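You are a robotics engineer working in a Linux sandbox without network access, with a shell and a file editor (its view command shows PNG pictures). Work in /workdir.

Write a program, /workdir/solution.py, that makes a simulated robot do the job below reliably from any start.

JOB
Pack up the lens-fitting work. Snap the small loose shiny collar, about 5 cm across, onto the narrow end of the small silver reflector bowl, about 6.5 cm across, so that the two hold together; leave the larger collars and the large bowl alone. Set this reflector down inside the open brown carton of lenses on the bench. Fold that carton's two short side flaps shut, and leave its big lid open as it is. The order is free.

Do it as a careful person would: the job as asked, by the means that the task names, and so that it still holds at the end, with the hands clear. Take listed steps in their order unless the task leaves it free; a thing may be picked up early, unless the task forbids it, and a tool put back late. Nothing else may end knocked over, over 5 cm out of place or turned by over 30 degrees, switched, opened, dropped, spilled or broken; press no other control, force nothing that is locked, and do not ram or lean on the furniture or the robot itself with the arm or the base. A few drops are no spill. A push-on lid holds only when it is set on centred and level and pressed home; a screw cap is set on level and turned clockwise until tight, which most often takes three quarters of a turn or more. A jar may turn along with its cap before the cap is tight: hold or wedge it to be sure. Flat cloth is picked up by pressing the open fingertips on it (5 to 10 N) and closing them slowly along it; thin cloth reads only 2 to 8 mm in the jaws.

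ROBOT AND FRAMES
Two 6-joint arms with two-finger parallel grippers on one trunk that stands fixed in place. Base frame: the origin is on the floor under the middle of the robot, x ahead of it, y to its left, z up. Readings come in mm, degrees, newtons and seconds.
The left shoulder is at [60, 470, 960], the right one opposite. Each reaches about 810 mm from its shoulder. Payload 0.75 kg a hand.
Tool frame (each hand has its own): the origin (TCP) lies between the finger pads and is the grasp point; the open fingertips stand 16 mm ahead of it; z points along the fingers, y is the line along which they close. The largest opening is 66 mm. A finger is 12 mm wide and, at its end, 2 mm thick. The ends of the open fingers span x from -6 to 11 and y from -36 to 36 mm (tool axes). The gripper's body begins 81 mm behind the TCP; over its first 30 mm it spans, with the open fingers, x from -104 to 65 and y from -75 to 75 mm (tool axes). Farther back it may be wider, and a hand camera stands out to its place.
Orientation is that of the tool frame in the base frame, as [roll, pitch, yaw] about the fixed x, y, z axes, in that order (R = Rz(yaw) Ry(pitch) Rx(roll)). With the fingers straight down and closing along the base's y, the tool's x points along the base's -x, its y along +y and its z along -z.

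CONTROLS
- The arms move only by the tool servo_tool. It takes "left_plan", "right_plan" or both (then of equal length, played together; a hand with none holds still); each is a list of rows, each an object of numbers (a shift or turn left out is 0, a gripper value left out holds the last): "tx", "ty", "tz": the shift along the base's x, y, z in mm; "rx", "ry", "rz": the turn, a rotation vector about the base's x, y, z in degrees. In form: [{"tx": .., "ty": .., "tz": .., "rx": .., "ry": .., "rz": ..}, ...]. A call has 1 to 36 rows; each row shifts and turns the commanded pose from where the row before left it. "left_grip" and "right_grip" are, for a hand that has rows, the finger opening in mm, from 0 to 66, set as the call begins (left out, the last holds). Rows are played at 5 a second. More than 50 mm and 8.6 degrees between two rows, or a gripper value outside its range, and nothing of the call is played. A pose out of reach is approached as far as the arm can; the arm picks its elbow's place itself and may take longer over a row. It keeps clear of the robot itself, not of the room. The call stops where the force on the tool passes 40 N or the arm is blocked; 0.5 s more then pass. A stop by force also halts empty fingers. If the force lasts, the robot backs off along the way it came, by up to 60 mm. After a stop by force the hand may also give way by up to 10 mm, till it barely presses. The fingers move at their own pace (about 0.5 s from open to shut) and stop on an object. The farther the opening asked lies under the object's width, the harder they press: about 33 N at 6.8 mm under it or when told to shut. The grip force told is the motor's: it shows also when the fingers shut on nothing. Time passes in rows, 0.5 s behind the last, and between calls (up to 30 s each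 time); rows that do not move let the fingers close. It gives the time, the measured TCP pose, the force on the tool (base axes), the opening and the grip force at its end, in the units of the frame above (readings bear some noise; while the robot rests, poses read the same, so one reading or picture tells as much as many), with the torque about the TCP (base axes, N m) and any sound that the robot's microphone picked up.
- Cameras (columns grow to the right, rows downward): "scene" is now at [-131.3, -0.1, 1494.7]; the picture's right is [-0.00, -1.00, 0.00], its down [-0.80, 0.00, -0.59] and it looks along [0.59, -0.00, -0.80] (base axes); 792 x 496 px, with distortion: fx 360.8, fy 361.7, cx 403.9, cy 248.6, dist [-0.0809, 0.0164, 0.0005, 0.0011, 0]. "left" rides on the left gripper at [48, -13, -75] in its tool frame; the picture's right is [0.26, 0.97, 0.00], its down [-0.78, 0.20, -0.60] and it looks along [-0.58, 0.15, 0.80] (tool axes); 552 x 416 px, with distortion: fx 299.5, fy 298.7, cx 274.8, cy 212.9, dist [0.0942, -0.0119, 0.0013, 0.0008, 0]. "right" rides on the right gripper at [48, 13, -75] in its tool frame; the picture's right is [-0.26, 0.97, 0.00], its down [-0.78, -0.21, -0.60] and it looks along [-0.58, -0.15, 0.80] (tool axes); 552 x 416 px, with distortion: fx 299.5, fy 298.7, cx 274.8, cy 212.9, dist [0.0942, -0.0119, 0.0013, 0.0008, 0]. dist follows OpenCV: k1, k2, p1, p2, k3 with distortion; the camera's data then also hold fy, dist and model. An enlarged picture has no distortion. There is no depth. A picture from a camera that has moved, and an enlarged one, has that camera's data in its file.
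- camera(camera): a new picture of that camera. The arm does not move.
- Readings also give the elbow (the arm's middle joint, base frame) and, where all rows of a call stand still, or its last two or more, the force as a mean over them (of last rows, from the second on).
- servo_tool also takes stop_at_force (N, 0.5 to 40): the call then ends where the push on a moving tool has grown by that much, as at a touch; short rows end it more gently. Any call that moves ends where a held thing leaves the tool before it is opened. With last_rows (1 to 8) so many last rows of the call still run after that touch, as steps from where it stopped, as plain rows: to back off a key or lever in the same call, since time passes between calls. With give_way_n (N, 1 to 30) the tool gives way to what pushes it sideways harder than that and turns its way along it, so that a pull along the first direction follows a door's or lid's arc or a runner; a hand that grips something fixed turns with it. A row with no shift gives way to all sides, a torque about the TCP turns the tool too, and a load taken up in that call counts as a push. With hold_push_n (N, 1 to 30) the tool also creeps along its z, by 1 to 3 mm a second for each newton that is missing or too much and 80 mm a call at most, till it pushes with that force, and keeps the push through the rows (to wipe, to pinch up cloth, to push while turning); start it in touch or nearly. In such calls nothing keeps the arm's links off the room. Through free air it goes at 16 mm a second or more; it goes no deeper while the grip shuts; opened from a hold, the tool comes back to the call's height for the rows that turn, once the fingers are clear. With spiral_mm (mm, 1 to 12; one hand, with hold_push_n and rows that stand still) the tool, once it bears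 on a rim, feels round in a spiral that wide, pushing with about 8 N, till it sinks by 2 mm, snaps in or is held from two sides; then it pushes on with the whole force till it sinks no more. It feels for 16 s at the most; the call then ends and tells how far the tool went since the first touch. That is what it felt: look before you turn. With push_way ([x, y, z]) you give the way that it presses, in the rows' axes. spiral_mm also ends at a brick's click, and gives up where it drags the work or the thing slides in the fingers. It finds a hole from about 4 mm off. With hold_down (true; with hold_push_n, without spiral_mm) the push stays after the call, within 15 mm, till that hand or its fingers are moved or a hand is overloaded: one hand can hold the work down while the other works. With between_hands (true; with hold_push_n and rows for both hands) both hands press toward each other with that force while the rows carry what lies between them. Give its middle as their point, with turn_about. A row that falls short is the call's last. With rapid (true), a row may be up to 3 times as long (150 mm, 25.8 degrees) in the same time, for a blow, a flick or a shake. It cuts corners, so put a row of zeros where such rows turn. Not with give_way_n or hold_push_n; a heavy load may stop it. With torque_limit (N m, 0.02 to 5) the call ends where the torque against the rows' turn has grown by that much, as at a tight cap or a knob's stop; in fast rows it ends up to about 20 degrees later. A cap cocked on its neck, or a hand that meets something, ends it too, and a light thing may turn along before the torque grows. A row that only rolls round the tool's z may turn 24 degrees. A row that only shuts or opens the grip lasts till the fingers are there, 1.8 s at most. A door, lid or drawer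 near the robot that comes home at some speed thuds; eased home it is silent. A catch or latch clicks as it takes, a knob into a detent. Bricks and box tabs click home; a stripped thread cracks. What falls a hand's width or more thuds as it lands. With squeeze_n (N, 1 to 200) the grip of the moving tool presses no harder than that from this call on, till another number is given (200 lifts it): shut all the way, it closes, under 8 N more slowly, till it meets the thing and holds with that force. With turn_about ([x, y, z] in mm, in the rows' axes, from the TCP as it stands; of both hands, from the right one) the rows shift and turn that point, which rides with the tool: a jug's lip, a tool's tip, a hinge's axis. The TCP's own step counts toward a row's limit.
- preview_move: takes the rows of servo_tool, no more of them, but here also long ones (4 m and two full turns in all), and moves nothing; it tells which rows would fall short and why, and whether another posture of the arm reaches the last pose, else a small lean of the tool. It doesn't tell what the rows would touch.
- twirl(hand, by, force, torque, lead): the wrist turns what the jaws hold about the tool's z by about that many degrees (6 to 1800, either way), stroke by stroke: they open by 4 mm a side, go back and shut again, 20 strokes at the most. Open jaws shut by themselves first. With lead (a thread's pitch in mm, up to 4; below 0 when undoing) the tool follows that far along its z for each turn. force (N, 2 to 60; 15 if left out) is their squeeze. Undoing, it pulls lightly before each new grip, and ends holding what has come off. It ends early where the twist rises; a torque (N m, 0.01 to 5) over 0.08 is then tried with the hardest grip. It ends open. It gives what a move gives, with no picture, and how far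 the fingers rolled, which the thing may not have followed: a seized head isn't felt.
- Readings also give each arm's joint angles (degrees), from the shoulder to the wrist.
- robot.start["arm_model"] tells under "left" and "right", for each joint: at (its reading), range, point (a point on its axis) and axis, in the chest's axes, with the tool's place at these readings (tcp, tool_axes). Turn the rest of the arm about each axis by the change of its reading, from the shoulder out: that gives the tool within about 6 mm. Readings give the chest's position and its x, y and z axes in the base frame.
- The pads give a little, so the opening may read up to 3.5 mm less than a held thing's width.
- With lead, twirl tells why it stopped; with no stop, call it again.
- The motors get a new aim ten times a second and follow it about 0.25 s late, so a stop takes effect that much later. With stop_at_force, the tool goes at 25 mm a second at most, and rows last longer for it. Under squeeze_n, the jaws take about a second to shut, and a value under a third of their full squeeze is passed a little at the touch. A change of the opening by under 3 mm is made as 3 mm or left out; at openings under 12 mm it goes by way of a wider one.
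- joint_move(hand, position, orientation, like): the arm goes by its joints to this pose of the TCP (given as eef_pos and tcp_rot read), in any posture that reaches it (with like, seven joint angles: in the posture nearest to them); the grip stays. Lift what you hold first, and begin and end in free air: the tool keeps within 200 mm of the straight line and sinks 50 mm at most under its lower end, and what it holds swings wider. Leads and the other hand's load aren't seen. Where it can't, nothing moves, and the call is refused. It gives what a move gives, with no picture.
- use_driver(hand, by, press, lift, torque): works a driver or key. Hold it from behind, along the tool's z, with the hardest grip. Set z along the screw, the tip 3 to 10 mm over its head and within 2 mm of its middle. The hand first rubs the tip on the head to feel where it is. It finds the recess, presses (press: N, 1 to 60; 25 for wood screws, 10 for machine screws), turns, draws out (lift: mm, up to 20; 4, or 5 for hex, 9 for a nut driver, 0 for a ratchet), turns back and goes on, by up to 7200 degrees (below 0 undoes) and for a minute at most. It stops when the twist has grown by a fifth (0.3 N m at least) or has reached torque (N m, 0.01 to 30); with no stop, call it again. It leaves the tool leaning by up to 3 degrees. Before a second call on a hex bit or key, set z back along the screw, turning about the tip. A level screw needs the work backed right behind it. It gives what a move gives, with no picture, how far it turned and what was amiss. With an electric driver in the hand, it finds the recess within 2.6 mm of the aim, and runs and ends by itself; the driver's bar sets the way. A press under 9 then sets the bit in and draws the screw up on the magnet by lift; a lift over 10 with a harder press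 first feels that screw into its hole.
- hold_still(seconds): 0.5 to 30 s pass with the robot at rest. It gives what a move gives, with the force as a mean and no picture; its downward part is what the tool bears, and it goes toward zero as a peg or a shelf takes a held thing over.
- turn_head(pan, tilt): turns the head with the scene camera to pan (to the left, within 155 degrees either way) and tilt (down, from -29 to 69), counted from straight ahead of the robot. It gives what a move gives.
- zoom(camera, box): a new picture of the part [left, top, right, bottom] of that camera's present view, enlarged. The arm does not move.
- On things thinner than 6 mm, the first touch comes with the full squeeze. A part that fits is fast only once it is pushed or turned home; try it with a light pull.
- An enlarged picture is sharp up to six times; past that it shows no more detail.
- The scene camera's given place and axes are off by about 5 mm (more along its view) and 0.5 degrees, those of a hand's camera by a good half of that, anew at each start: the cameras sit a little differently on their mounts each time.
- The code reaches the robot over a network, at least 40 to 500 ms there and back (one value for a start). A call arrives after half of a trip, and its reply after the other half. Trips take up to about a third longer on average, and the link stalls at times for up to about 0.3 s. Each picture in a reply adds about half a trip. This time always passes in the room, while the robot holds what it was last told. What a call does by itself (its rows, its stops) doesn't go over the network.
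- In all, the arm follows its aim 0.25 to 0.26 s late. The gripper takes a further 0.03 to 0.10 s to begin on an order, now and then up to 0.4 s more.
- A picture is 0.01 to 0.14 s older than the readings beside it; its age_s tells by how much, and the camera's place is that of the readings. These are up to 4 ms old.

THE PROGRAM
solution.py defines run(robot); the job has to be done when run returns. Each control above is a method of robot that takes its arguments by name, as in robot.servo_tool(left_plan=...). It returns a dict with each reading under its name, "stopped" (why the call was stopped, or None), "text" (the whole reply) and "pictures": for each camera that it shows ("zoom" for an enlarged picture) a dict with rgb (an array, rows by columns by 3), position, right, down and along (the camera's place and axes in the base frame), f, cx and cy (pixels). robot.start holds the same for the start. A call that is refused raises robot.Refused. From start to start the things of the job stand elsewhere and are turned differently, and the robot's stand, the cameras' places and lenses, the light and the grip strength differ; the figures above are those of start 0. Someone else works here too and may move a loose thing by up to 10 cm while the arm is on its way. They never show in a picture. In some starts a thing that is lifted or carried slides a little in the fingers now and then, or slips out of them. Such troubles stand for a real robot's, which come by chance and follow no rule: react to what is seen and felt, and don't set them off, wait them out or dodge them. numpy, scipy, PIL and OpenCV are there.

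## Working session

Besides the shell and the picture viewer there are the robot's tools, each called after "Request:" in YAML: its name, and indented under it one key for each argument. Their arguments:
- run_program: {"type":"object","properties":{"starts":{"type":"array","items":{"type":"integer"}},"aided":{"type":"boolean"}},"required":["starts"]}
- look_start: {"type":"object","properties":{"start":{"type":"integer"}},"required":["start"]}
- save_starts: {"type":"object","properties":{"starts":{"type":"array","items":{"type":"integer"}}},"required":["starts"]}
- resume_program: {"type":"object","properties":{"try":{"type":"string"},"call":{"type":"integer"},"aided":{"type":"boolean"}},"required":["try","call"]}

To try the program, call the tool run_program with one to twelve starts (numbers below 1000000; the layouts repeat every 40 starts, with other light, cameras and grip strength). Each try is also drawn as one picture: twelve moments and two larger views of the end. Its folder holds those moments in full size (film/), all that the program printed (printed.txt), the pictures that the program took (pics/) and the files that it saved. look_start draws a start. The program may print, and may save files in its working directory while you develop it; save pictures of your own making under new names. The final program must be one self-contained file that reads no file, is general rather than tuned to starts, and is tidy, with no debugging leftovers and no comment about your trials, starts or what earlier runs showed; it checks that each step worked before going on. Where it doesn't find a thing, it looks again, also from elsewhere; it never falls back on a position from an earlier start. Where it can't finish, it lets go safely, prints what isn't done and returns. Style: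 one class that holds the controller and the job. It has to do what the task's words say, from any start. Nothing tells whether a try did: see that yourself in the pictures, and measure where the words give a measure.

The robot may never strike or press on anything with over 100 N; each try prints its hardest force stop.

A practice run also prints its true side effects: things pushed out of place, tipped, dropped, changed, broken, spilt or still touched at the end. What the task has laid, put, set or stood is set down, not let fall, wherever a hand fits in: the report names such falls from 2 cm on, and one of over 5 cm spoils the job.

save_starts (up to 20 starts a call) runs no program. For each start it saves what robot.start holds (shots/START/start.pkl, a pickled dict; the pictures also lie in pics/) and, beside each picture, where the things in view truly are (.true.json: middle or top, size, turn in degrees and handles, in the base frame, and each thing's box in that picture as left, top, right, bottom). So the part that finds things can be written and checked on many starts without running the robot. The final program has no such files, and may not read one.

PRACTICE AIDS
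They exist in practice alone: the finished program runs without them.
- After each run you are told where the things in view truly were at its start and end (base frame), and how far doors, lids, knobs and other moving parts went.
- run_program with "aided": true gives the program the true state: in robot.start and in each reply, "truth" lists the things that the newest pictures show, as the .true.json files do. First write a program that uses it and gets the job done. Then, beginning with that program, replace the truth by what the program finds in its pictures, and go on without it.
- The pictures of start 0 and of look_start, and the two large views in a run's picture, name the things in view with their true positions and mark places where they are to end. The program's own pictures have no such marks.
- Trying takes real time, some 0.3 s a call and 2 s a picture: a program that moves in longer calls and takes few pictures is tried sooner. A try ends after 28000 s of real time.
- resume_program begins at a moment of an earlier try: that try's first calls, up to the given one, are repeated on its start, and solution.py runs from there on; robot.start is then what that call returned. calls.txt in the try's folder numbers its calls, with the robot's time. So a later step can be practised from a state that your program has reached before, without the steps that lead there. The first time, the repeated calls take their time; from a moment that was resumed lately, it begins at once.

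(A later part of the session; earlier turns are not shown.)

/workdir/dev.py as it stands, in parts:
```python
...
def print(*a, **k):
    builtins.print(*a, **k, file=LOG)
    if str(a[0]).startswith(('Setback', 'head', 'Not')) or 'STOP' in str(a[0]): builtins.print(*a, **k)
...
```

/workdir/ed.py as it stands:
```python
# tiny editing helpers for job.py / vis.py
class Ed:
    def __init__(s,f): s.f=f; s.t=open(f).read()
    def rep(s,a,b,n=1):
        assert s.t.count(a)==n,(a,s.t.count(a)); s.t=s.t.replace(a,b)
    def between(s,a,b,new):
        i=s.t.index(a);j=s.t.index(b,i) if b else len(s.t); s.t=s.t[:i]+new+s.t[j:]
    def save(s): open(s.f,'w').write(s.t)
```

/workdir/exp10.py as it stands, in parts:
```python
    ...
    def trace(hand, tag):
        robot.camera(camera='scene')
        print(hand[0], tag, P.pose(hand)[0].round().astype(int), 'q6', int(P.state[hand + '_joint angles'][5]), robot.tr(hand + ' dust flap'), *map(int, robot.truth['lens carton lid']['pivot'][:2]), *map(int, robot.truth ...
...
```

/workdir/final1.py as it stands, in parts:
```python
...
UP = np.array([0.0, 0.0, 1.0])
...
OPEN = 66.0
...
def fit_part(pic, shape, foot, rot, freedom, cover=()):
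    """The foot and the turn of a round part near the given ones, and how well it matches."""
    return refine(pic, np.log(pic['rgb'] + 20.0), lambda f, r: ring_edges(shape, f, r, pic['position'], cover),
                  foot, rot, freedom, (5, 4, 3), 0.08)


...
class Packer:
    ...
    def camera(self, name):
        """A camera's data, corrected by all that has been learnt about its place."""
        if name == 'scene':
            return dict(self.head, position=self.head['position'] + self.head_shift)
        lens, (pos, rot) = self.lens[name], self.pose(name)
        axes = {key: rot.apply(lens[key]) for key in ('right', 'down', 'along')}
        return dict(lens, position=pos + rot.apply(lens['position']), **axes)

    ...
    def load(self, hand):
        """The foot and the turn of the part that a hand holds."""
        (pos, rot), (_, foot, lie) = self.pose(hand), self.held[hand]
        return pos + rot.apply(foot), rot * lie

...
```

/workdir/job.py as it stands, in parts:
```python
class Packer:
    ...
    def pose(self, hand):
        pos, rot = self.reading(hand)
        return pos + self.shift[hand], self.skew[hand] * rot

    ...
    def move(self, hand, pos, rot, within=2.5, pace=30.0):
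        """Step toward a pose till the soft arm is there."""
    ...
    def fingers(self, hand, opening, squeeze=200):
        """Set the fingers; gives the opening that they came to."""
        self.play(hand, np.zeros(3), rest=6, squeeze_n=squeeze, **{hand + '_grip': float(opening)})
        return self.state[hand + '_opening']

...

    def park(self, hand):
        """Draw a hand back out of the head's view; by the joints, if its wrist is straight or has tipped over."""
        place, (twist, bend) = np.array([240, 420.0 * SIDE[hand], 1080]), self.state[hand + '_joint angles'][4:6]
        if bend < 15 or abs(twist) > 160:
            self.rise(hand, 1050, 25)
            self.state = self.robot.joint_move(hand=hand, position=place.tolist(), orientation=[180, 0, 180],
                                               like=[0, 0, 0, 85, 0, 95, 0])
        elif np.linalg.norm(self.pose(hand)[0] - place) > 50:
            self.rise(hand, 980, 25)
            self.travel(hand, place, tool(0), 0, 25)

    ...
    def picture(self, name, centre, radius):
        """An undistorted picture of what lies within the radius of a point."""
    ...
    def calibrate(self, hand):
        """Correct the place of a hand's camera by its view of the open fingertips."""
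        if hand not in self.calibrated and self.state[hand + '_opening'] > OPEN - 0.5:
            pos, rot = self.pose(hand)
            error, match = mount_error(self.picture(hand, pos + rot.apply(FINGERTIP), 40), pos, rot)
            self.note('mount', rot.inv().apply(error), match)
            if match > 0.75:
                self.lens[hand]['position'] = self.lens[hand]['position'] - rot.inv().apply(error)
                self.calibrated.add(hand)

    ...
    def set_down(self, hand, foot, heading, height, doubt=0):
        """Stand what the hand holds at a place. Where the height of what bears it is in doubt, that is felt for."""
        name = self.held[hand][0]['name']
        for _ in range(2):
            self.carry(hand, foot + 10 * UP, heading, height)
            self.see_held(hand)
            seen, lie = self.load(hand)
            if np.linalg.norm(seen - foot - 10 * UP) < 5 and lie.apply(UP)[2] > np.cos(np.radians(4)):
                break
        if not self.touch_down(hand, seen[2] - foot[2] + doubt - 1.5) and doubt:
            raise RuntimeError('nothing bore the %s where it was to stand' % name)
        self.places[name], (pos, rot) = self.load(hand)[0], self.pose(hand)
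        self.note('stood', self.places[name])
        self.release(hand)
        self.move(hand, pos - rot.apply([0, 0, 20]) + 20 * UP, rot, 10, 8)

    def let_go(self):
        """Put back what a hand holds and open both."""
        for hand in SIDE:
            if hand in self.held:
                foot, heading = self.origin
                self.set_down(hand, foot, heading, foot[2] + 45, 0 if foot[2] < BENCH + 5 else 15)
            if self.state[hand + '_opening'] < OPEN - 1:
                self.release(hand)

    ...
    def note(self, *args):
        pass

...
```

View /workdir/v/pm.png

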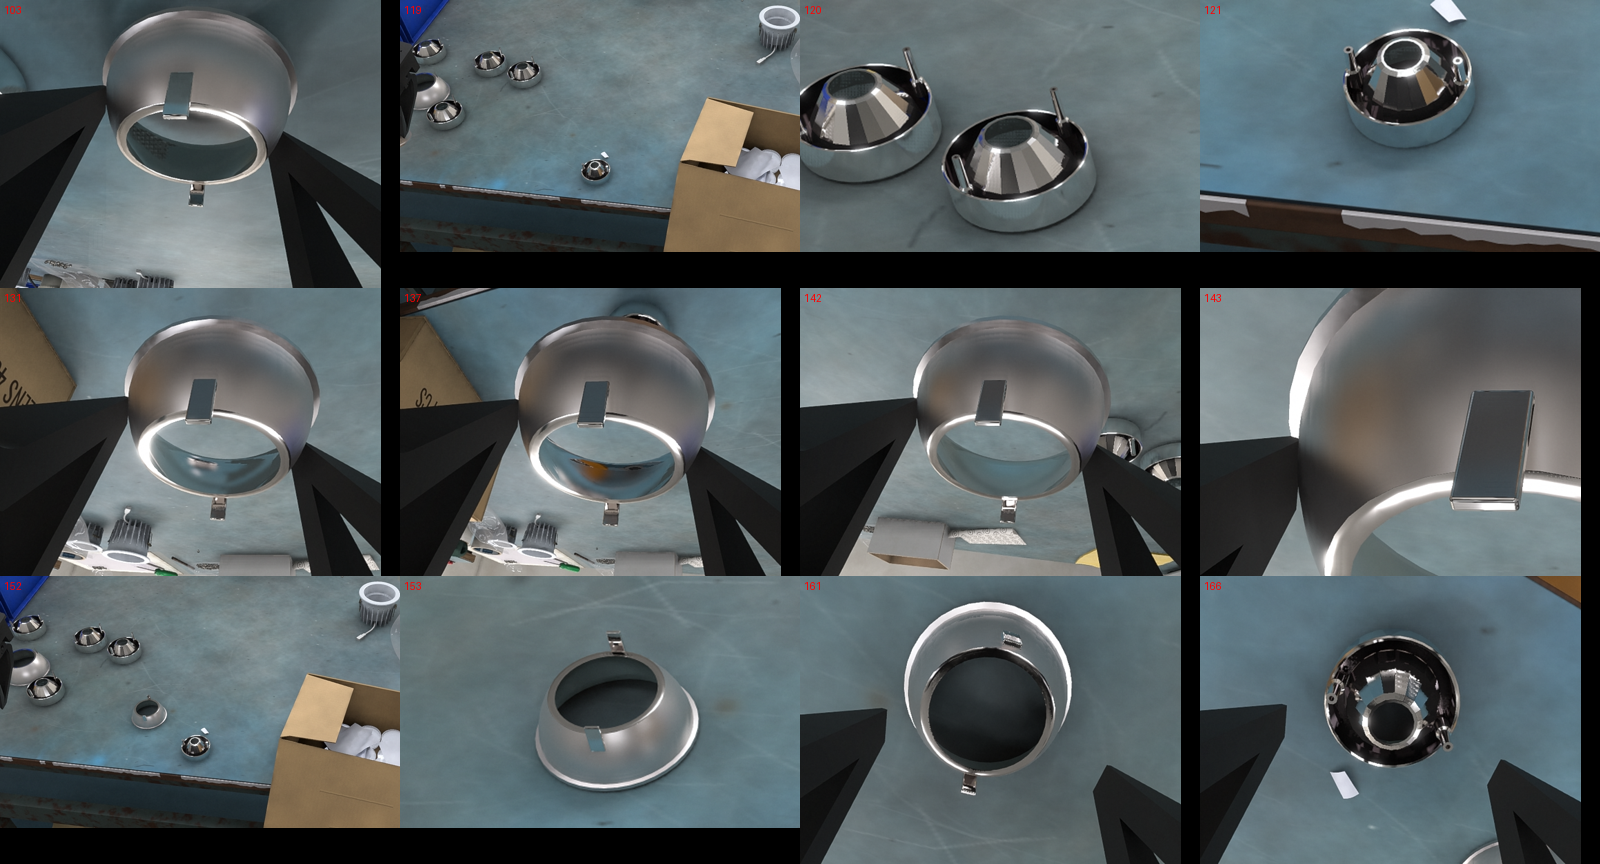

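```bash
cd /workdir && sed -n '92,160p' runs/031_start152/calls.txt | awk '{printf "%s:%s:%s  ", $1,$2,substr($4,1,5)} END{print ""}'; ls runs/031_start152/film; ls runs/031_start152/pics | sed -n '30,110p' | grep png | tr '\n' ' '
```

```text
92:153.7:servo  93:153.9:zoom  94:154.6:zoom  95:154.9:zoom  96:157.4:zoom  97:158.0:zoom  98:158.4:zoom  99:161.1:zoom  100:161.6:zoom  101:162.1:zoom  102:164.6:zoom  103:165.1:zoom  104:170.3:servo  105:170.5:zoom  106:171.9:zoom  107:172.4:zoom  108:174.2:servo  109:175.3:servo  110:177.6:servo  111:177.8:zoom  112:179.3:zoom  113:179.8:zoom  114:182.8:servo  115:183.0:zoom  116:184.4:zoom  117:184.8:zoom  118:187.2:servo  119:189.0:servo  120:191.3:servo  121:195.5:servo  122:195.7:zoom  123:196.2:zoom  124:196.6:zoom  125:199.2:zoom  126:199.7:zoom  127:200.0:zoom  128:202.1:zoom  129:206.2:servo  130:207.3:servo  131:208.8:servo  132:209.0:zoom  133:211.4:servo  134:213.3:servo  135:214.8:servo  136:215.1:zoom  137:217.2:servo  138:218.6:servo  139:218.8:zoom  140:220.9:servo  141:222.7:servo  142:224.0:servo  143:226.4:servo  144:228.3:servo  145:228.5:zoom  146:230.3:servo  147:232.8:servo  148:234.0:servo  149:234.2:zoom  150:236.3:servo  151:236.5:zoom  152:237.1:zoom  153:238.8:servo  154:239.1:zoom  155:240.9:servo  156:241.2:zoom  157:243.1:servo  158:243.3:zoom  159:245.0:servo  160:245.2:zoom  
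00_0s.png
01_16s.png
02_46s.png
03_71s.png
04_94s.png
05_118s.png
06_158s.png
07_199s.png
08_250s.png
09_314s.png
10_413s.png
11_512s.png
073_zoom.png 074_zoom.png 075_zoom.png 077_zoom.png 078_zoom.png 079_zoom.png 080_zoom.png 089_zoom.png 092_zoom.png 098_zoom.png 103_zoom.png 117_zoom.png 118_zoom.png 119_zoom.png 120_zoom.png 121_zoom.png 123_zoom.png 124_zoom.png 125_zoom.png 126_zoom.png 127_zoom.png 128_zoom.png 131_zoom.png 132_zoom.png 133_zoom.png 137_zoom.png 138_zoom.png 140_zoom.png 142_zoom.png 143_zoom.png 144_zoom.png 150_zoom.png 151_zoom.png 152_zoom.png 153_zoom.png 155_zoom.png 156_zoom.png 157_zoom.png 161_zoom.png 166_zoom.png 169_zoom.png 
```

View /workdir/runs/031_start152/film.png

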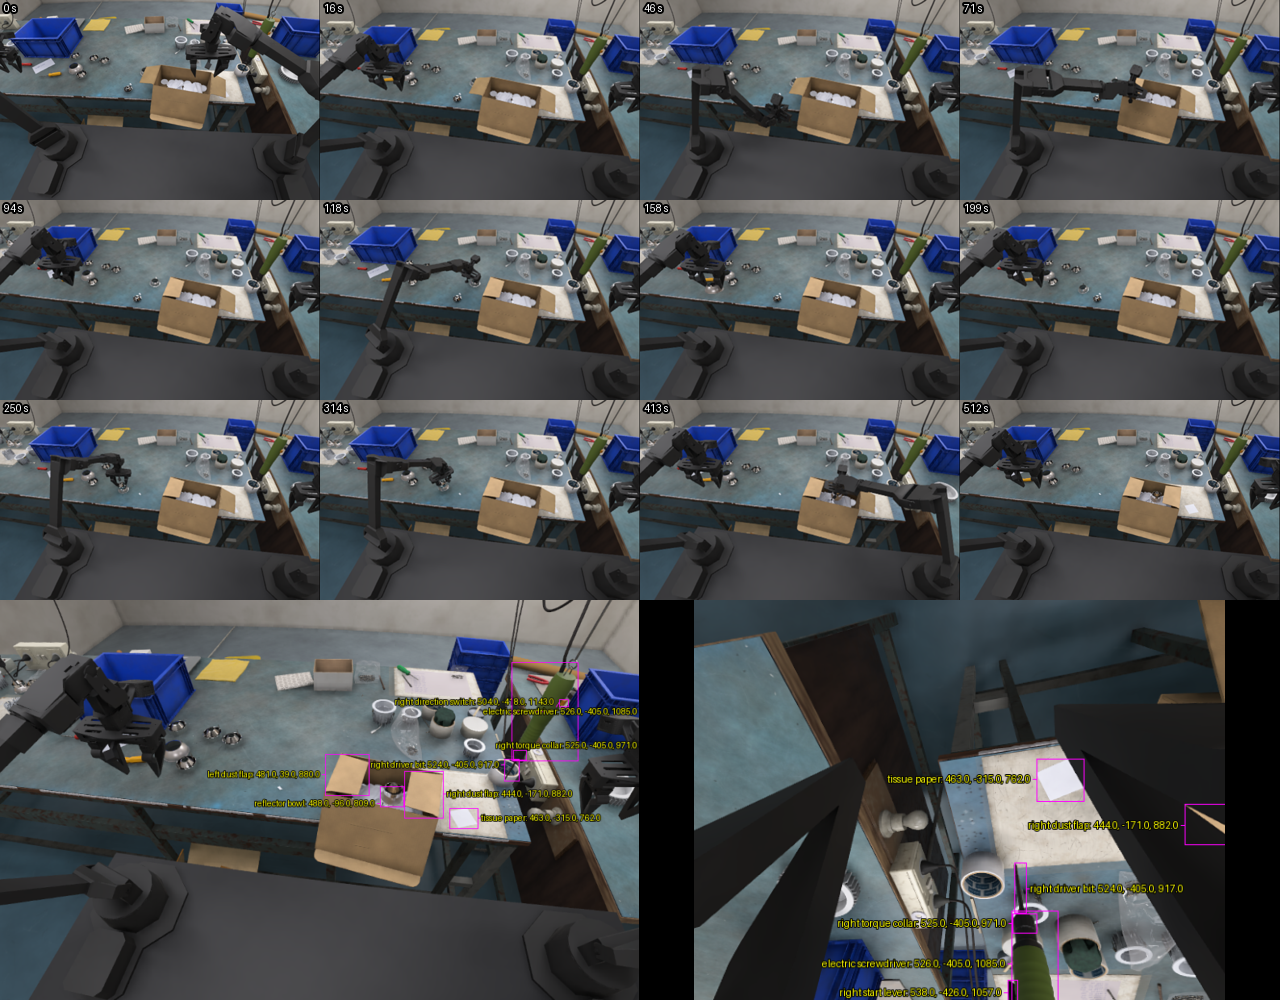

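```bash
cd /workdir && sed -n '58,93p' runs/031_start152/calls.txt | awk '{printf "%s:%s:%s  ", $1,$2,substr($4,1,5)} END{print ""}'; grep -n "def fingers" -A5 solution.py;  grep -h "width\|stood" runs/02[4-7]*/log.txt | grep -A1 "width 6[0-9]" | cut -c1-120 | head -40
```

```text
58:98.3:zoom  59:98.6:zoom  60:101.3:zoom  61:101.9:zoom  62:102.2:zoom  63:104.2:zoom  64:109.5:servo  65:110.8:servo  66:111.9:servo  67:113.4:servo  68:114.5:servo  69:115.6:servo  70:115.9:zoom  71:118.2:servo  72:118.4:zoom  73:120.3:servo  74:121.8:servo  75:124.2:servo  76:126.3:servo  77:126.5:zoom  78:129.1:servo  79:130.2:servo  80:131.3:servo  81:132.4:servo  82:132.7:zoom  83:134.1:servo  84:135.2:servo  85:136.3:servo  86:139.3:servo  87:141.6:servo  88:143.8:servo  89:146.1:servo  90:148.6:servo  91:149.8:servo  92:153.7:servo  93:153.9:zoom  
458:    def fingers(self, hand, opening, squeeze=200):
459-        """Set the fingers; gives the opening that they came to."""
460-        self.play(hand, np.zeros(3), rest=6, squeeze_n=squeeze, **{hand + '_grip': float(opening)})
461-        return self.state[hand + '_opening']
462-
463-    def release(self, hand):
#80 width 60.1
1.5 3.8 1.8 0.6 #91 stood [510.5 301.3 761.1]
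--
#97 width 62.2
-1.0 2.1 2.0 2.1 3.6 3.1 #112 stood [527.3 347.7 758.9]
--
#76 width 61.4
2.5 2.3 2.1 2.3 #88 stood [522.1 334.2 761.1]
--
#92 width 62.4
1.3 0.8 1.9 2.7 3.9 #105 stood [499.1 276.4 761. ]
--
#76 width 61.5
3.1 1.6 0.9 2.9 #87 stood [510.1 309.5 761.4]
--
#98 width 60.1
3.1 3.3 2.8 1.2 #108 stood [519.6 339.7 760.3]
--
#80 width 61.9
#114 width 51.5
```

```bash
cd /workdir && cat > solution.py <<'EOF'
def run(robot):
    s = robot.start
    print(s['text'][:900] if 'text' in s else s.keys())
    print({k: s[k] for k in s if k.startswith('left_')})
    for i in range(3):
        r = robot.servo_tool(left_plan=[{'tx': 0.0}] * 7, left_grip=66.0, squeeze_n=200)
        print(r['clock'], r['left_eef_pos'], r['left_opening'], r['left_finger_force'], r['left_contact_force'], r['stopped'], r.get('heard'))
        robot.camera(camera='left')
EOF
```

```text
(no output)
```

Request:
resume_program:
  try: "031_start152"
  call: 85
  aided: true

```text
start 152: the program ran to its end; ended at 145 s after 6 calls; force stops 0; side effects: bowl is still touched; picture: runs/032_start152/film.png
truly, at the start (base frame, mm): reflector bowl middle [619.0, 175.0, 776.0], turned -8.0 degrees; lens carton top [462.0, -68.0, 764.0], turned -90.0 degrees; right dust flap middle [428.0, -255.0, 870.0], turned to 196.1 degrees (shut 0.0, open 190.0); left dust flap middle [495.0, 121.0, 869.0], turned to 193.4 degrees (shut 0.0, open 190.0); lens carton lid middle [330.0, -44.0, 819.0], turned to 232.2 degrees (shut 0.0, open 190.0); lens middle [405.0, -134.0, 790.0], turned -83.0 degrees; lens middle [407.0, -134.0, 787.0], turned -76.0 degrees; tuck flap middle [263.0, -33.0, 754.0], turned to 38.0 degrees (shut 0.0, open 100.0); lens carton middle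 [462.0, -68.0, 820.0], turned -100.0 degrees; tissue paper middle [434.0, -50.0, 786.0], its own corners [[410.0, -20.0, 779.0], [407.0, -75.0, 792.0], [457.0, -77.0, 796.0], [460.0, -22.0, 780.0]], 100% lying open; tissue paper middle [470.0, -110.0, 793.0], its own corners [[427.0, -94.0, 793.0], [444.0, -148.0, 792.0], [512.0, -126.0, 791.0], [495.0, -72.0, 793.0]], 100% lying open; tissue paper middle [473.0, -166.0, 794.0], its own corners [[437.0, -136.0, 799.0], [430.0, -187.0, 788.0], [509.0, -192.0, 778.0], [516.0, -146.0, 800.0]], 94% lying open; tissue paper middle [470.0, -160.0, 790.0], its own corners [[425.0, -136.0, 798.0], [431.0, -182.0, 770.0], [515.0, -185.0, 785.0], [509.0, -129.0, 788.0]], 92% lying open; right direction switch middle [504.0, -418.0, 1143.0], slid to -0.0 (shut 0.0, open 10.0); yellow screwdriver middle [562.0, 841.0, 771.0], turned 12.0 degrees; electric screwdriver middle [526.0, -405.0, 1085.0], turned -60.0 degrees
truly, at the end (base frame, mm): reflector bowl middle [523.0, 338.0, 777.0], turned -32.0 degrees; right dust flap middle [428.0, -255.0, 870.0], turned to 196.9 degrees (shut 0.0, open 190.0); left dust flap middle [480.0, 38.0, 880.0], turned to -0.0 degrees (shut 0.0, open 190.0); reflector collar middle [460.0, 260.0, 774.0], turned -90.0 degrees; large reflector collar middle [712.0, 483.0, 780.0], turned -28.0 degrees; large reflector collar middle [568.0, 602.0, 780.0], turned -22.0 degrees; right direction switch middle [504.0, -418.0, 1143.0], slid to -0.0 (shut 0.0, open 10.0); electric screwdriver middle [526.0, -405.0, 1085.0], turned -60.0 degrees; right start lever middle [538.0, -426.0, 1057.0], turned to -0.0 degrees (shut 0.0, open 4.0); right torque collar middle [525.0, -405.0, 971.0], turned to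 60.0 degrees (shut 0.0, open 200.0); large reflector collar middle [738.0, 572.0, 780.0], turned -42.0 degrees; right driver bit middle [524.0, -405.0, 917.0], turned to -0.0 degrees (shut 0.0, open 360.0); large reflector bowl middle [632.0, 678.0, 782.0], turned -42.0 degrees; tissue paper middle [488.0, -20.0, 782.0], its own corners [[432.0, -7.0, 778.0], [463.0, -66.0, 799.0], [545.0, -35.0, 784.0], [514.0, 29.0, 774.0]], 99% lying open; tissue paper middle [487.0, -25.0, 786.0], its own corners [[444.0, 13.0, 784.0], [438.0, -47.0, 800.0], [531.0, -63.0, 790.0], [538.0, 1.0, 785.0]], 96% lying open; tissue paper middle [494.0, -26.0, 790.0], its own corners [[489.0, 25.0, 788.0], [442.0, -23.0, 790.0], [500.0, -75.0, 793.0], [546.0, -30.0, 785.0]], 99% lying open
truly, parts that move: right dust flap turns from 0 (shut) to 190 (open) degrees: 196.1 at the start, 196.1 to 196.9 on the way, 196.9 at the end; left dust flap turns from 0 (shut) to 190 (open) degrees: 193.4 at the start, -0 to 193.4 on the way, -0 at the end; lens carton lid turns from 0 (shut) to 190 (open) degrees: 232.2 at the start, 232.2 to 232.8 on the way, 232.8 at the end; tuck flap turns from 0 (shut) to 100 (open) degrees: 38 at the start, 38 to 38 on the way, 38 at the end; right direction switch slides from 0 (shut) to 10 (open) mm: -0 at the start, -0 to -0 on the way, -0 at the end; right torque collar turns from 0 (shut) to 200 (open) degrees: 60 at the start, 60 to 60 on the way, 60 at the end; right driver bit turns from 0 (shut) to 360 (open) degrees: -0 at the start, -0 to -0 on the way, -0 at the end; right start lever turns from 0 (shut) to 4 (open) degrees: -0 at the start, -0 to -0 on the way, -0 at the end
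clock: 136.3
left_eef_pos: [523.6, 339.4, 785.9]
left_tcp_rot: [-179.6, 24.3, 128.3]
left_contact_force: [-6.1, 0.3, 5.9]
left_torque: [-0.02, 0.32, -0.21]
left_opening: 63.7
left_finger_force: 8.3
left_joint angles: [9.0, 32.0, 0.0, 103.8, 33.9, 30.7, -70.2]
left_elbow: [266.9, 437.1, 1183.0]
right_eef_pos: [235.8, -422.1, 1085.8]
right_tcp_rot: [179.0, 0.7, 179.9]
right_contact_force: [0.2, -1.2, -1.0]
right_torque: [0.0, 0.0, 0.0]
right_opening: 65.9
right_finger_force: 0.1
right_joint angles: [14.4, -33.9, 0.0, 115.6, 0.8, 97.4, 14.5]
right_elbow: [-54.0, -499.1, 1241.9]
left joints allow a turn about the tool's z of: [100.0, -240.0]
chest position: [0.1, 0.0, 959.9]
chest axes: [[1.0, 0.0, 0.0], [0.0, 1.0, 0.0], [0.0, 0.0, 1.0]]
head pan, tilt: [7.9, 49.9]
{'left_eef_pos': [523.6, 339.4, 785.9], 'left_tcp_rot': [-179.6, 24.3, 128.3], 'left_contact_force': [-6.1, 0.3, 5.9], 'left_torque': [-0.02, 0.32, -0.21], 'left_opening': 63.7, 'left_finger_force': 8.3, 'left_joint angles': [9.0, 32.0, 0.0, 103.8, 33.9, 30.7, -70.2], 'left_elbow': [266.9, 437.1, 1183.0]}
139.3 [523.5, 339.2, 786.0] 63.7 8.5 [-4.7, 1.1, -0.3] None None
141.8 [523.6, 339.1, 786.2] 63.7 8.2 [-4.1, 0.2, -0.9] None None
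144.2 [523.7, 339.1, 786.3] 63.7 8.2 [-2.9, 0.0, -0.2] None None
```

```bash
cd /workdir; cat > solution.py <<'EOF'
def run(robot):
    def g(tag, rows=None, **k):
        r = robot.servo_tool(left_plan=rows or [{'tx': 0.0}] * 4, **k)
        b = [t for t in robot.camera(camera='left').get('truth', []) if t['name'] == 'reflector bowl']
        print(tag, k, r['clock'], r['left_eef_pos'], r['left_opening'], r['left_finger_force'], r['left_contact_force'], r['stopped'], [(t['centre'], t.get('tilt')) for t in b])
        return r['left_opening']
    g('plain', left_grip=66.0)
    for sq in (12, 16, 20, 25, 35):
        w = g('shut', left_grip=0.0, squeeze_n=sq)
        w = g('open', left_grip=66.0, squeeze_n=200)
        if w > 65: break
EOF
```

```text
(no output)
```

Request:
resume_program:
  try: "031_start152"
  call: 85
  aided: true

```text
start 152: the program ran to its end; ended at 147 s after 10 calls; force stops 0; side effects: none; picture: runs/033_start152/film.png
truly, at the start (base frame, mm): reflector bowl middle [619.0, 175.0, 776.0], turned -8.0 degrees; lens carton top [462.0, -68.0, 764.0], turned -90.0 degrees; right dust flap middle [428.0, -255.0, 870.0], turned to 196.1 degrees (shut 0.0, open 190.0); left dust flap middle [495.0, 121.0, 869.0], turned to 193.4 degrees (shut 0.0, open 190.0); lens carton lid middle [330.0, -44.0, 819.0], turned to 232.2 degrees (shut 0.0, open 190.0); lens middle [405.0, -134.0, 790.0], turned -83.0 degrees; lens middle [407.0, -134.0, 787.0], turned -76.0 degrees; tuck flap middle [263.0, -33.0, 754.0], turned to 38.0 degrees (shut 0.0, open 100.0); lens carton middle [462.0, -68.0, 820.0], turned -100.0 degrees; tissue paper middle [434.0, -50.0, 786.0], its own corners [[410.0, -20.0, 779.0], [407.0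, -75.0, 792.0], [457.0, -77.0, 796.0], [460.0, -22.0, 780.0]], 100% lying open; tissue paper middle [470.0, -110.0, 793.0], its own corners [[427.0, -94.0, 793.0], [444.0, -148.0, 792.0], [512.0, -126.0, 791.0], [495.0, -72.0, 793.0]], 100% lying open; tissue paper middle [473.0, -166.0, 794.0], its own corners [[437.0, -136.0, 799.0], [430.0, -187.0, 788.0], [509.0, -192.0, 778.0], [516.0, -146.0, 800.0]], 94% lying open; tissue paper middle [470.0, -160.0, 790.0], its own corners [[425.0, -136.0, 798.0], [431.0, -182.0, 770.0], [515.0, -185.0, 785.0], [509.0, -129.0, 788.0]], 92% lying open; right direction switch middle [504.0, -418.0, 1143.0], slid to -0.0 (shut 0.0, open 10.0); yellow screwdriver middle [562.0, 841.0, 771.0], turned 12.0 degrees; electric screwdriver middle [526.0, -405.0, 1085.0], turned -60.0 degrees
truly, at the end (base frame, mm): reflector bowl middle [522.0, 339.0, 776.0], turned -32.0 degrees; right dust flap middle [428.0, -255.0, 870.0], turned to 196.9 degrees (shut 0.0, open 190.0); left dust flap middle [480.0, 38.0, 880.0], turned to -0.0 degrees (shut 0.0, open 190.0); reflector collar middle [460.0, 260.0, 774.0], turned -90.0 degrees; large reflector collar middle [712.0, 483.0, 780.0], turned -28.0 degrees; large reflector collar middle [568.0, 602.0, 780.0], turned -22.0 degrees; right direction switch middle [504.0, -418.0, 1143.0], slid to -0.0 (shut 0.0, open 10.0); electric screwdriver middle [526.0, -405.0, 1085.0], turned -60.0 degrees; right start lever middle [538.0, -426.0, 1057.0], turned to -0.0 degrees (shut 0.0, open 4.0); right torque collar middle [525.0, -405.0, 971.0], turned to 60.0 degrees (shut 0.0, open 200.0); large reflector collar middle [738.0, 572.0, 780.0], turned -42.0 degrees; right driver bit middle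 [524.0, -405.0, 917.0], turned to -0.0 degrees (shut 0.0, open 360.0); large reflector bowl middle [632.0, 678.0, 782.0], turned -42.0 degrees; tissue paper middle [488.0, -20.0, 782.0], its own corners [[432.0, -7.0, 778.0], [463.0, -66.0, 799.0], [545.0, -35.0, 784.0], [514.0, 29.0, 774.0]], 99% lying open; tissue paper middle [487.0, -25.0, 786.0], its own corners [[444.0, 13.0, 784.0], [438.0, -47.0, 800.0], [531.0, -63.0, 790.0], [538.0, 1.0, 785.0]], 96% lying open; tissue paper middle [494.0, -26.0, 790.0], its own corners [[489.0, 25.0, 788.0], [442.0, -23.0, 790.0], [500.0, -75.0, 793.0], [546.0, -30.0, 785.0]], 99% lying open
truly, parts that move: right dust flap turns from 0 (shut) to 190 (open) degrees: 196.1 at the start, 196.1 to 196.9 on the way, 196.9 at the end; left dust flap turns from 0 (shut) to 190 (open) degrees: 193.4 at the start, -0 to 193.4 on the way, -0 at the end; lens carton lid turns from 0 (shut) to 190 (open) degrees: 232.2 at the start, 232.2 to 232.2 on the way, 232.2 at the end; tuck flap turns from 0 (shut) to 100 (open) degrees: 38 at the start, 38 to 38 on the way, 38 at the end; right direction switch slides from 0 (shut) to 10 (open) mm: -0 at the start, -0 to -0 on the way, -0 at the end; right start lever turns from 0 (shut) to 4 (open) degrees: -0 at the start, -0 to -0 on the way, -0 at the end; right torque collar turns from 0 (shut) to 200 (open) degrees: 60 at the start, 60 to 60 on the way, 60 at the end; right driver bit turns from 0 (shut) to 360 (open) degrees: -0 at the start, -0 to -0 on the way, -0 at the end
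plain {'left_grip': 66.0} 138.7 [523.4, 339.2, 786.0] 63.7 8.5 [-4.9, 1.1, -0.4] None [([522.0, 338.0, 777.0], 0)]
shut {'left_grip': 0.0, 'squeeze_n': 12} 140.5 [523.6, 338.8, 786.1] 63.5 10.1 [-1.7, 0.3, 0.2] None [([523.0, 338.0, 777.0], 0)]
open {'left_grip': 66.0, 'squeeze_n': 200} 142.4 [523.6, 338.8, 786.1] 63.5 9.5 [-0.6, -0.2, 0.3] None [([523.0, 338.0, 777.0], 0)]
shut {'left_grip': 0.0, 'squeeze_n': 16} 144.2 [523.3, 339.6, 785.9] 63.2 16.1 [-5.7, 1.5, 0.4] None [([522.0, 339.0, 776.0], 0)]
open {'left_grip': 66.0, 'squeeze_n': 200} 146.9 [522.9, 339.4, 786.0] 65.9 0.1 [-5.3, 0.2, 0.0] None [([522.0, 339.0, 776.0], 0)]
```

```bash
cd /workdir && cat > solution.py <<'EOF'
def run(robot):
    def g(tag, dz=0.0, n=4, **k):
        r = robot.servo_tool(left_plan=[{'tz': dz / n}] * n + [{'tx': 0.0}], **k)
        b = [t for t in robot.camera(camera='left').get('truth', []) if t['name'] == 'reflector bowl']
        print(tag, dz, k, r['left_eef_pos'], r['left_opening'], r['left_finger_force'], r['left_contact_force'][2], r['stopped'], [(t['centre'], t.get('tilt')) for t in b])
        return r['left_opening']
    g('shut', left_grip=0.0, squeeze_n=25)
    g('open', left_grip=66.0, squeeze_n=200)
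    g('down', -8); g('down', -8)
    g('up', 40, 8)
    g('down', -18, 6)
    g('shut', left_grip=0.0, squeeze_n=200)
    g('open', left_grip=66.0, squeeze_n=200)
    g('up', 40, 8)
EOF
```

```text
(no output)
```

Request:
resume_program:
  try: "031_start152"
  call: 85
  aided: true

```text
start 152: the program ran to its end; ended at 159 s after 18 calls; force stops 0; side effects: none; picture: runs/034_start152/film.png
truly, at the start (base frame, mm): reflector bowl middle [619.0, 175.0, 776.0], turned -8.0 degrees; lens carton top [462.0, -68.0, 764.0], turned -90.0 degrees; right dust flap middle [428.0, -255.0, 870.0], turned to 196.1 degrees (shut 0.0, open 190.0); left dust flap middle [495.0, 121.0, 869.0], turned to 193.4 degrees (shut 0.0, open 190.0); lens carton lid middle [330.0, -44.0, 819.0], turned to 232.2 degrees (shut 0.0, open 190.0); lens middle [405.0, -134.0, 790.0], turned -83.0 degrees; lens middle [407.0, -134.0, 787.0], turned -76.0 degrees; tuck flap middle [263.0, -33.0, 754.0], turned to 38.0 degrees (shut 0.0, open 100.0); lens carton middle [462.0, -68.0, 820.0], turned -100.0 degrees; tissue paper middle [434.0, -50.0, 786.0], its own corners [[410.0, -20.0, 779.0], [407.0, -75.0, 792.0], [457.0, -77.0, 796.0], [460.0, -22.0, 780.0]], 100% lying open; tissue paper middle [470.0, -110.0, 793.0], its own corners [[427.0, -94.0, 793.0], [444.0, -148.0, 792.0], [512.0, -126.0, 791.0], [495.0, -72.0, 793.0]], 100% lying open; tissue paper middle [473.0, -166.0, 794.0], its own corners [[437.0, -136.0, 799.0], [430.0, -187.0, 788.0], [509.0, -192.0, 778.0], [516.0, -146.0, 800.0]], 94% lying open; tissue paper middle [470.0, -160.0, 790.0], its own corners [[425.0, -136.0, 798.0], [431.0, -182.0, 770.0], [515.0, -185.0, 785.0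], [509.0, -129.0, 788.0]], 92% lying open; right direction switch middle [504.0, -418.0, 1143.0], slid to -0.0 (shut 0.0, open 10.0); yellow screwdriver middle [562.0, 841.0, 771.0], turned 12.0 degrees; electric screwdriver middle [526.0, -405.0, 1085.0], turned -60.0 degrees
truly, at the end (base frame, mm): reflector bowl middle [521.0, 341.0, 776.0], turned -25.0 degrees; right dust flap middle [428.0, -255.0, 870.0], turned to 196.9 degrees (shut 0.0, open 190.0); left dust flap middle [480.0, 38.0, 880.0], turned to -0.0 degrees (shut 0.0, open 190.0); reflector collar middle [460.0, 260.0, 774.0], turned -90.0 degrees; large reflector collar middle [712.0, 483.0, 780.0], turned -28.0 degrees; large reflector collar middle [568.0, 602.0, 780.0], turned -22.0 degrees; right direction switch middle [504.0, -418.0, 1143.0], slid to -0.0 (shut 0.0, open 10.0); electric screwdriver middle [526.0, -405.0, 1085.0], turned -60.0 degrees; right start lever middle [538.0, -426.0, 1057.0], turned to -0.0 degrees (shut 0.0, open 4.0); right torque collar middle [525.0, -405.0, 971.0], turned to 60.0 degrees (shut 0.0, open 200.0); right driver bit middle [524.0, -405.0, 917.0], turned to -0.0 degrees (shut 0.0, open 360.0); large reflector bowl middle [632.0, 678.0, 782.0], turned -42.0 degrees; tissue paper middle [488.0, -20.0, 782.0], its own corners [[432.0, -7.0, 778.0], [463.0, -66.0, 799.0], [545.0, -35.0, 784.0], [514.0, 29.0, 774.0]], 99% lying open; tissue paper middle [487.0, -25.0, 786.0], its own corners [[444.0, 13.0, 784.0], [438.0, -47.0, 800.0], [531.0, -63.0, 790.0], [538.0, 1.0, 785.0]], 96% lying open; tissue paper middle [494.0, -26.0, 790.0], its own corners [[489.0, 25.0, 788.0], [442.0, -23.0, 790.0], [500.0, -75.0, 793.0], [546.0, -30.0, 785.0]], 99%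 lying open; tissue paper middle [463.0, -315.0, 762.0], its own corners [[424.0, -296.0, 762.0], [445.0, -355.0, 762.0], [503.0, -333.0, 762.0], [482.0, -275.0, 762.0]], 100% lying open
truly, parts that move: right dust flap turns from 0 (shut) to 190 (open) degrees: 196.1 at the start, 196.1 to 196.9 on the way, 196.9 at the end; left dust flap turns from 0 (shut) to 190 (open) degrees: 193.4 at the start, -0 to 193.4 on the way, -0 at the end; lens carton lid turns from 0 (shut) to 190 (open) degrees: 232.2 at the start, 232.2 to 232.2 on the way, 232.2 at the end; tuck flap turns from 0 (shut) to 100 (open) degrees: 38 at the start, 38 to 38 on the way, 38 at the end; right direction switch slides from 0 (shut) to 10 (open) mm: -0 at the start, -0 to -0 on the way, -0 at the end; right start lever turns from 0 (shut) to 4 (open) degrees: -0 at the start, -0 to -0 on the way, -0 at the end; right torque collar turns from 0 (shut) to 200 (open) degrees: 60 at the start, 60 to 60 on the way, 60 at the end; right driver bit turns from 0 (shut) to 360 (open) degrees: -0 at the start, -0 to -0 on the way, -0 at the end
shut 0.0 {'left_grip': 0.0, 'squeeze_n': 25} [524.0, 340.1, 785.8] 63.2 21.6 5.3 None [([523.0, 339.0, 776.0], 0)]
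open 0.0 {'left_grip': 66.0, 'squeeze_n': 200} [524.2, 339.7, 785.9] 65.9 0.1 0.0 None [([523.0, 339.0, 776.0], 0)]
down -8 {} [525.7, 338.8, 782.7] 65.9 0.7 12.6 None [([524.0, 339.0, 776.0], 0)]
down -8 {} [526.9, 337.5, 781.3] 66.2 0.5 21.3 None [([524.0, 339.0, 776.0], 0)]
up 40 {} [519.0, 339.7, 791.0] 66.2 0.4 -10.0 None [([517.0, 342.0, 786.0], 2)]
down -18 {} [525.8, 338.7, 793.0] 66.2 0.2 4.7 None [([523.0, 340.0, 788.0], 1)]
shut 0.0 {'left_grip': 0.0, 'squeeze_n': 200} [525.6, 338.7, 791.8] 60.5 33.5 4.8 None [([523.0, 341.0, 781.0], 0)]
open 0.0 {'left_grip': 66.0, 'squeeze_n': 200} [525.5, 338.5, 791.8] 65.9 0.0 0.5 None [([522.0, 341.0, 776.0], 0)]
up 40 {} [518.3, 340.9, 812.3] 65.9 0.0 -10.0 None [([521.0, 341.0, 776.0], 0)]
```

```bash
cd /workdir && cat > rel.py <<'EOF'
# sinking of the hand at each release: rel.py 'NNN*'
import sys,glob,pickle,numpy as np
rows=[]
for d in sorted(sum((glob.glob('runs/'+a) for a in sys.argv[1:]),[])):
    try: T=pickle.load(open(d+'/trace.pkl','rb'))
    except Exception: continue
    w0={}
    for a,b,c in zip(T,T[1:],T[2:]):
        for h in('left','right'):
            if b[1].get(h+'_grip')==0: w0[h]=b[2][h+'_opening']
            if b[1].get(h+'_grip')==66 and a[2][h+'_opening']>40:
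                rows.append((d[5:],h[0],w0.get(h),a[2][h+'_opening'],b[2][h+'_opening'],b[2][h+'_eef_pos'][2]-a[2][h+'_eef_pos'][2],c[2][h+'_opening']))
big=[r for r in rows if r[3]>58.5 or (r[2] or 0)>58.5]
for r in big: print(*r[:5],'%.1f'%r[5],r[6])
o=[r[5] for r in rows if r not in big];print(len(o),np.round(sorted(o)[:10],1))
EOF
python3 rel.py '024*' '026*' '027*' '030*'
```

```text
024_start1 l 60.1 60.1 66.0 -1.5 66.0
024_start38 l 62.2 62.2 65.9 -0.1 65.9
026_start5 l 61.4 61.0 66.0 -0.4 66.0
026_start8 l 62.4 62.4 66.0 0.0 66.0
027_start53 l 61.5 61.5 65.6 -1.0 65.6
027_start60 l 60.1 60.1 66.0 0.3 66.0
030_start45 l 62.4 62.4 66.0 -1.2 66.0
030_start46 l 61.2 61.4 66.0 0.0 66.0
030_start74 l 59.5 60.2 65.9 -1.6 65.9
94 [-7.1 -7.  -5.2 -4.2 -3.4 -3.  -2.9 -2.8 -2.5 -2.5]
```

```bash
cd /workdir && cat > e3.py <<'EOF'
from ed import Ed
j=Ed('job.py')
j.between('    def release(self, hand):','    def park(','''    def is_open(self, hand):
        return self.state[hand + '_opening'] > OPEN - 1 and self.state[hand + '_finger_force'] < 3

    def release(self, hand):
        """Open the fingers. The gripper leaves out a change of under 3 mm, so a wide grip is squeezed narrower."""
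        for squeeze in (20, 200, 200, 200):
            self.fingers(hand, OPEN)
            if self.is_open(hand):
                self.held.pop(hand, None)
                return
            self.note('stuck', self.state[hand + '_opening'])
            self.fingers(hand, 0, squeeze)
        raise RuntimeError('the %s hand does not open' % hand)

''')
j.rep('''        self.places[name], (pos, rot) = self.load(hand)[0], self.pose(hand)
        self.note('stood', self.places[name])
        self.release(hand)
        self.move(hand, pos - rot.apply([0, 0, 20]) + 20 * UP, rot, 10, 8)
''','''        self.leave(hand)

    def leave(self, hand):
        """Let go of a part that stands, draw back and see that it stays behind.
        The bowl's cone can wedge in the open fingers; a hard squeeze drives it out."""
        shape, (foot, lie) = self.held[hand][0], self.load(hand)
        self.places[shape['name']] = foot
        self.note('stood', foot)
        for _ in range(3):
            self.release(hand)
            pos, rot = self.pose(hand)
            self.move(hand, pos - rot.apply([0, 0, 20]) + 20 * UP, rot, 10, 8)
            lifted = foot + self.pose(hand)[0] - pos
            match = fit_part(self.picture(hand, lifted + 20 * UP, 50), shape, lifted, lie, (3, 3, 3, 5, 5, 0.01))[2]
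            self.note('clings', shape['name'], match)
            if match < 0.4:
                return
            self.move(hand, pos + 4 * UP, rot, 3, 8)
            self.fingers(hand, 0)
        raise RuntimeError('the %s sticks in the %s hand' % (shape['name'], hand))
''')
j.rep('''            if self.state[hand + '_opening'] < OPEN - 1:
                self.release(hand)''','''            if not self.is_open(hand):
                self.release(hand)''')
j.rep("if hand not in self.calibrated and self.state[hand + '_opening'] > OPEN - 0.5:","if hand not in self.calibrated and self.is_open(hand):")
j.save()
EOF
python3 e3.py; grep -n "_opening'\]" job.py; python3 - <<'EOF'
import pickle,glob,numpy as np
o=[];f=[]
for d in glob.glob('/workdir/runs/02[4-7]*/trace.pkl'):
    T=pickle.load(open(d,'rb'))
    for h in('left','right'):
        g=66
        for t in T:
            g=t[1].get(h+'_grip',g)
            if g==66: o.append(t[2][h+'_opening']);f.append(t[2][h+'_finger_force'])
print(len(o),np.percentile(o,[0,.1,1,50,100]),np.percentile(f,[0,50,99,99.9,100]))
EOF
```

```text
41:        lost = 'left the tool' in str(self.state['stopped']) or self.state[hand + '_opening'] < self.width - 10
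130:        return self.state[hand + '_opening']
133:        return self.state[hand + '_opening'] > OPEN - 1 and self.state[hand + '_finger_force'] < 3
142:            self.note('stuck', self.state[hand + '_opening'])
302:        half = self.state[hand + '_opening'] / 2
8234 [65.4 65.4 65.5 66.  66.1] [0.  0.1 0.2 0.3 0.3]
```

```bash
cd /workdir && sed -i "s/_opening'\] > OPEN - 1 and/_opening'] > OPEN - 1.5 and/" job.py && cat vis.py job.py dev.py > solution.py && python3 -m py_compile solution.py
```

```text
(no output)
```

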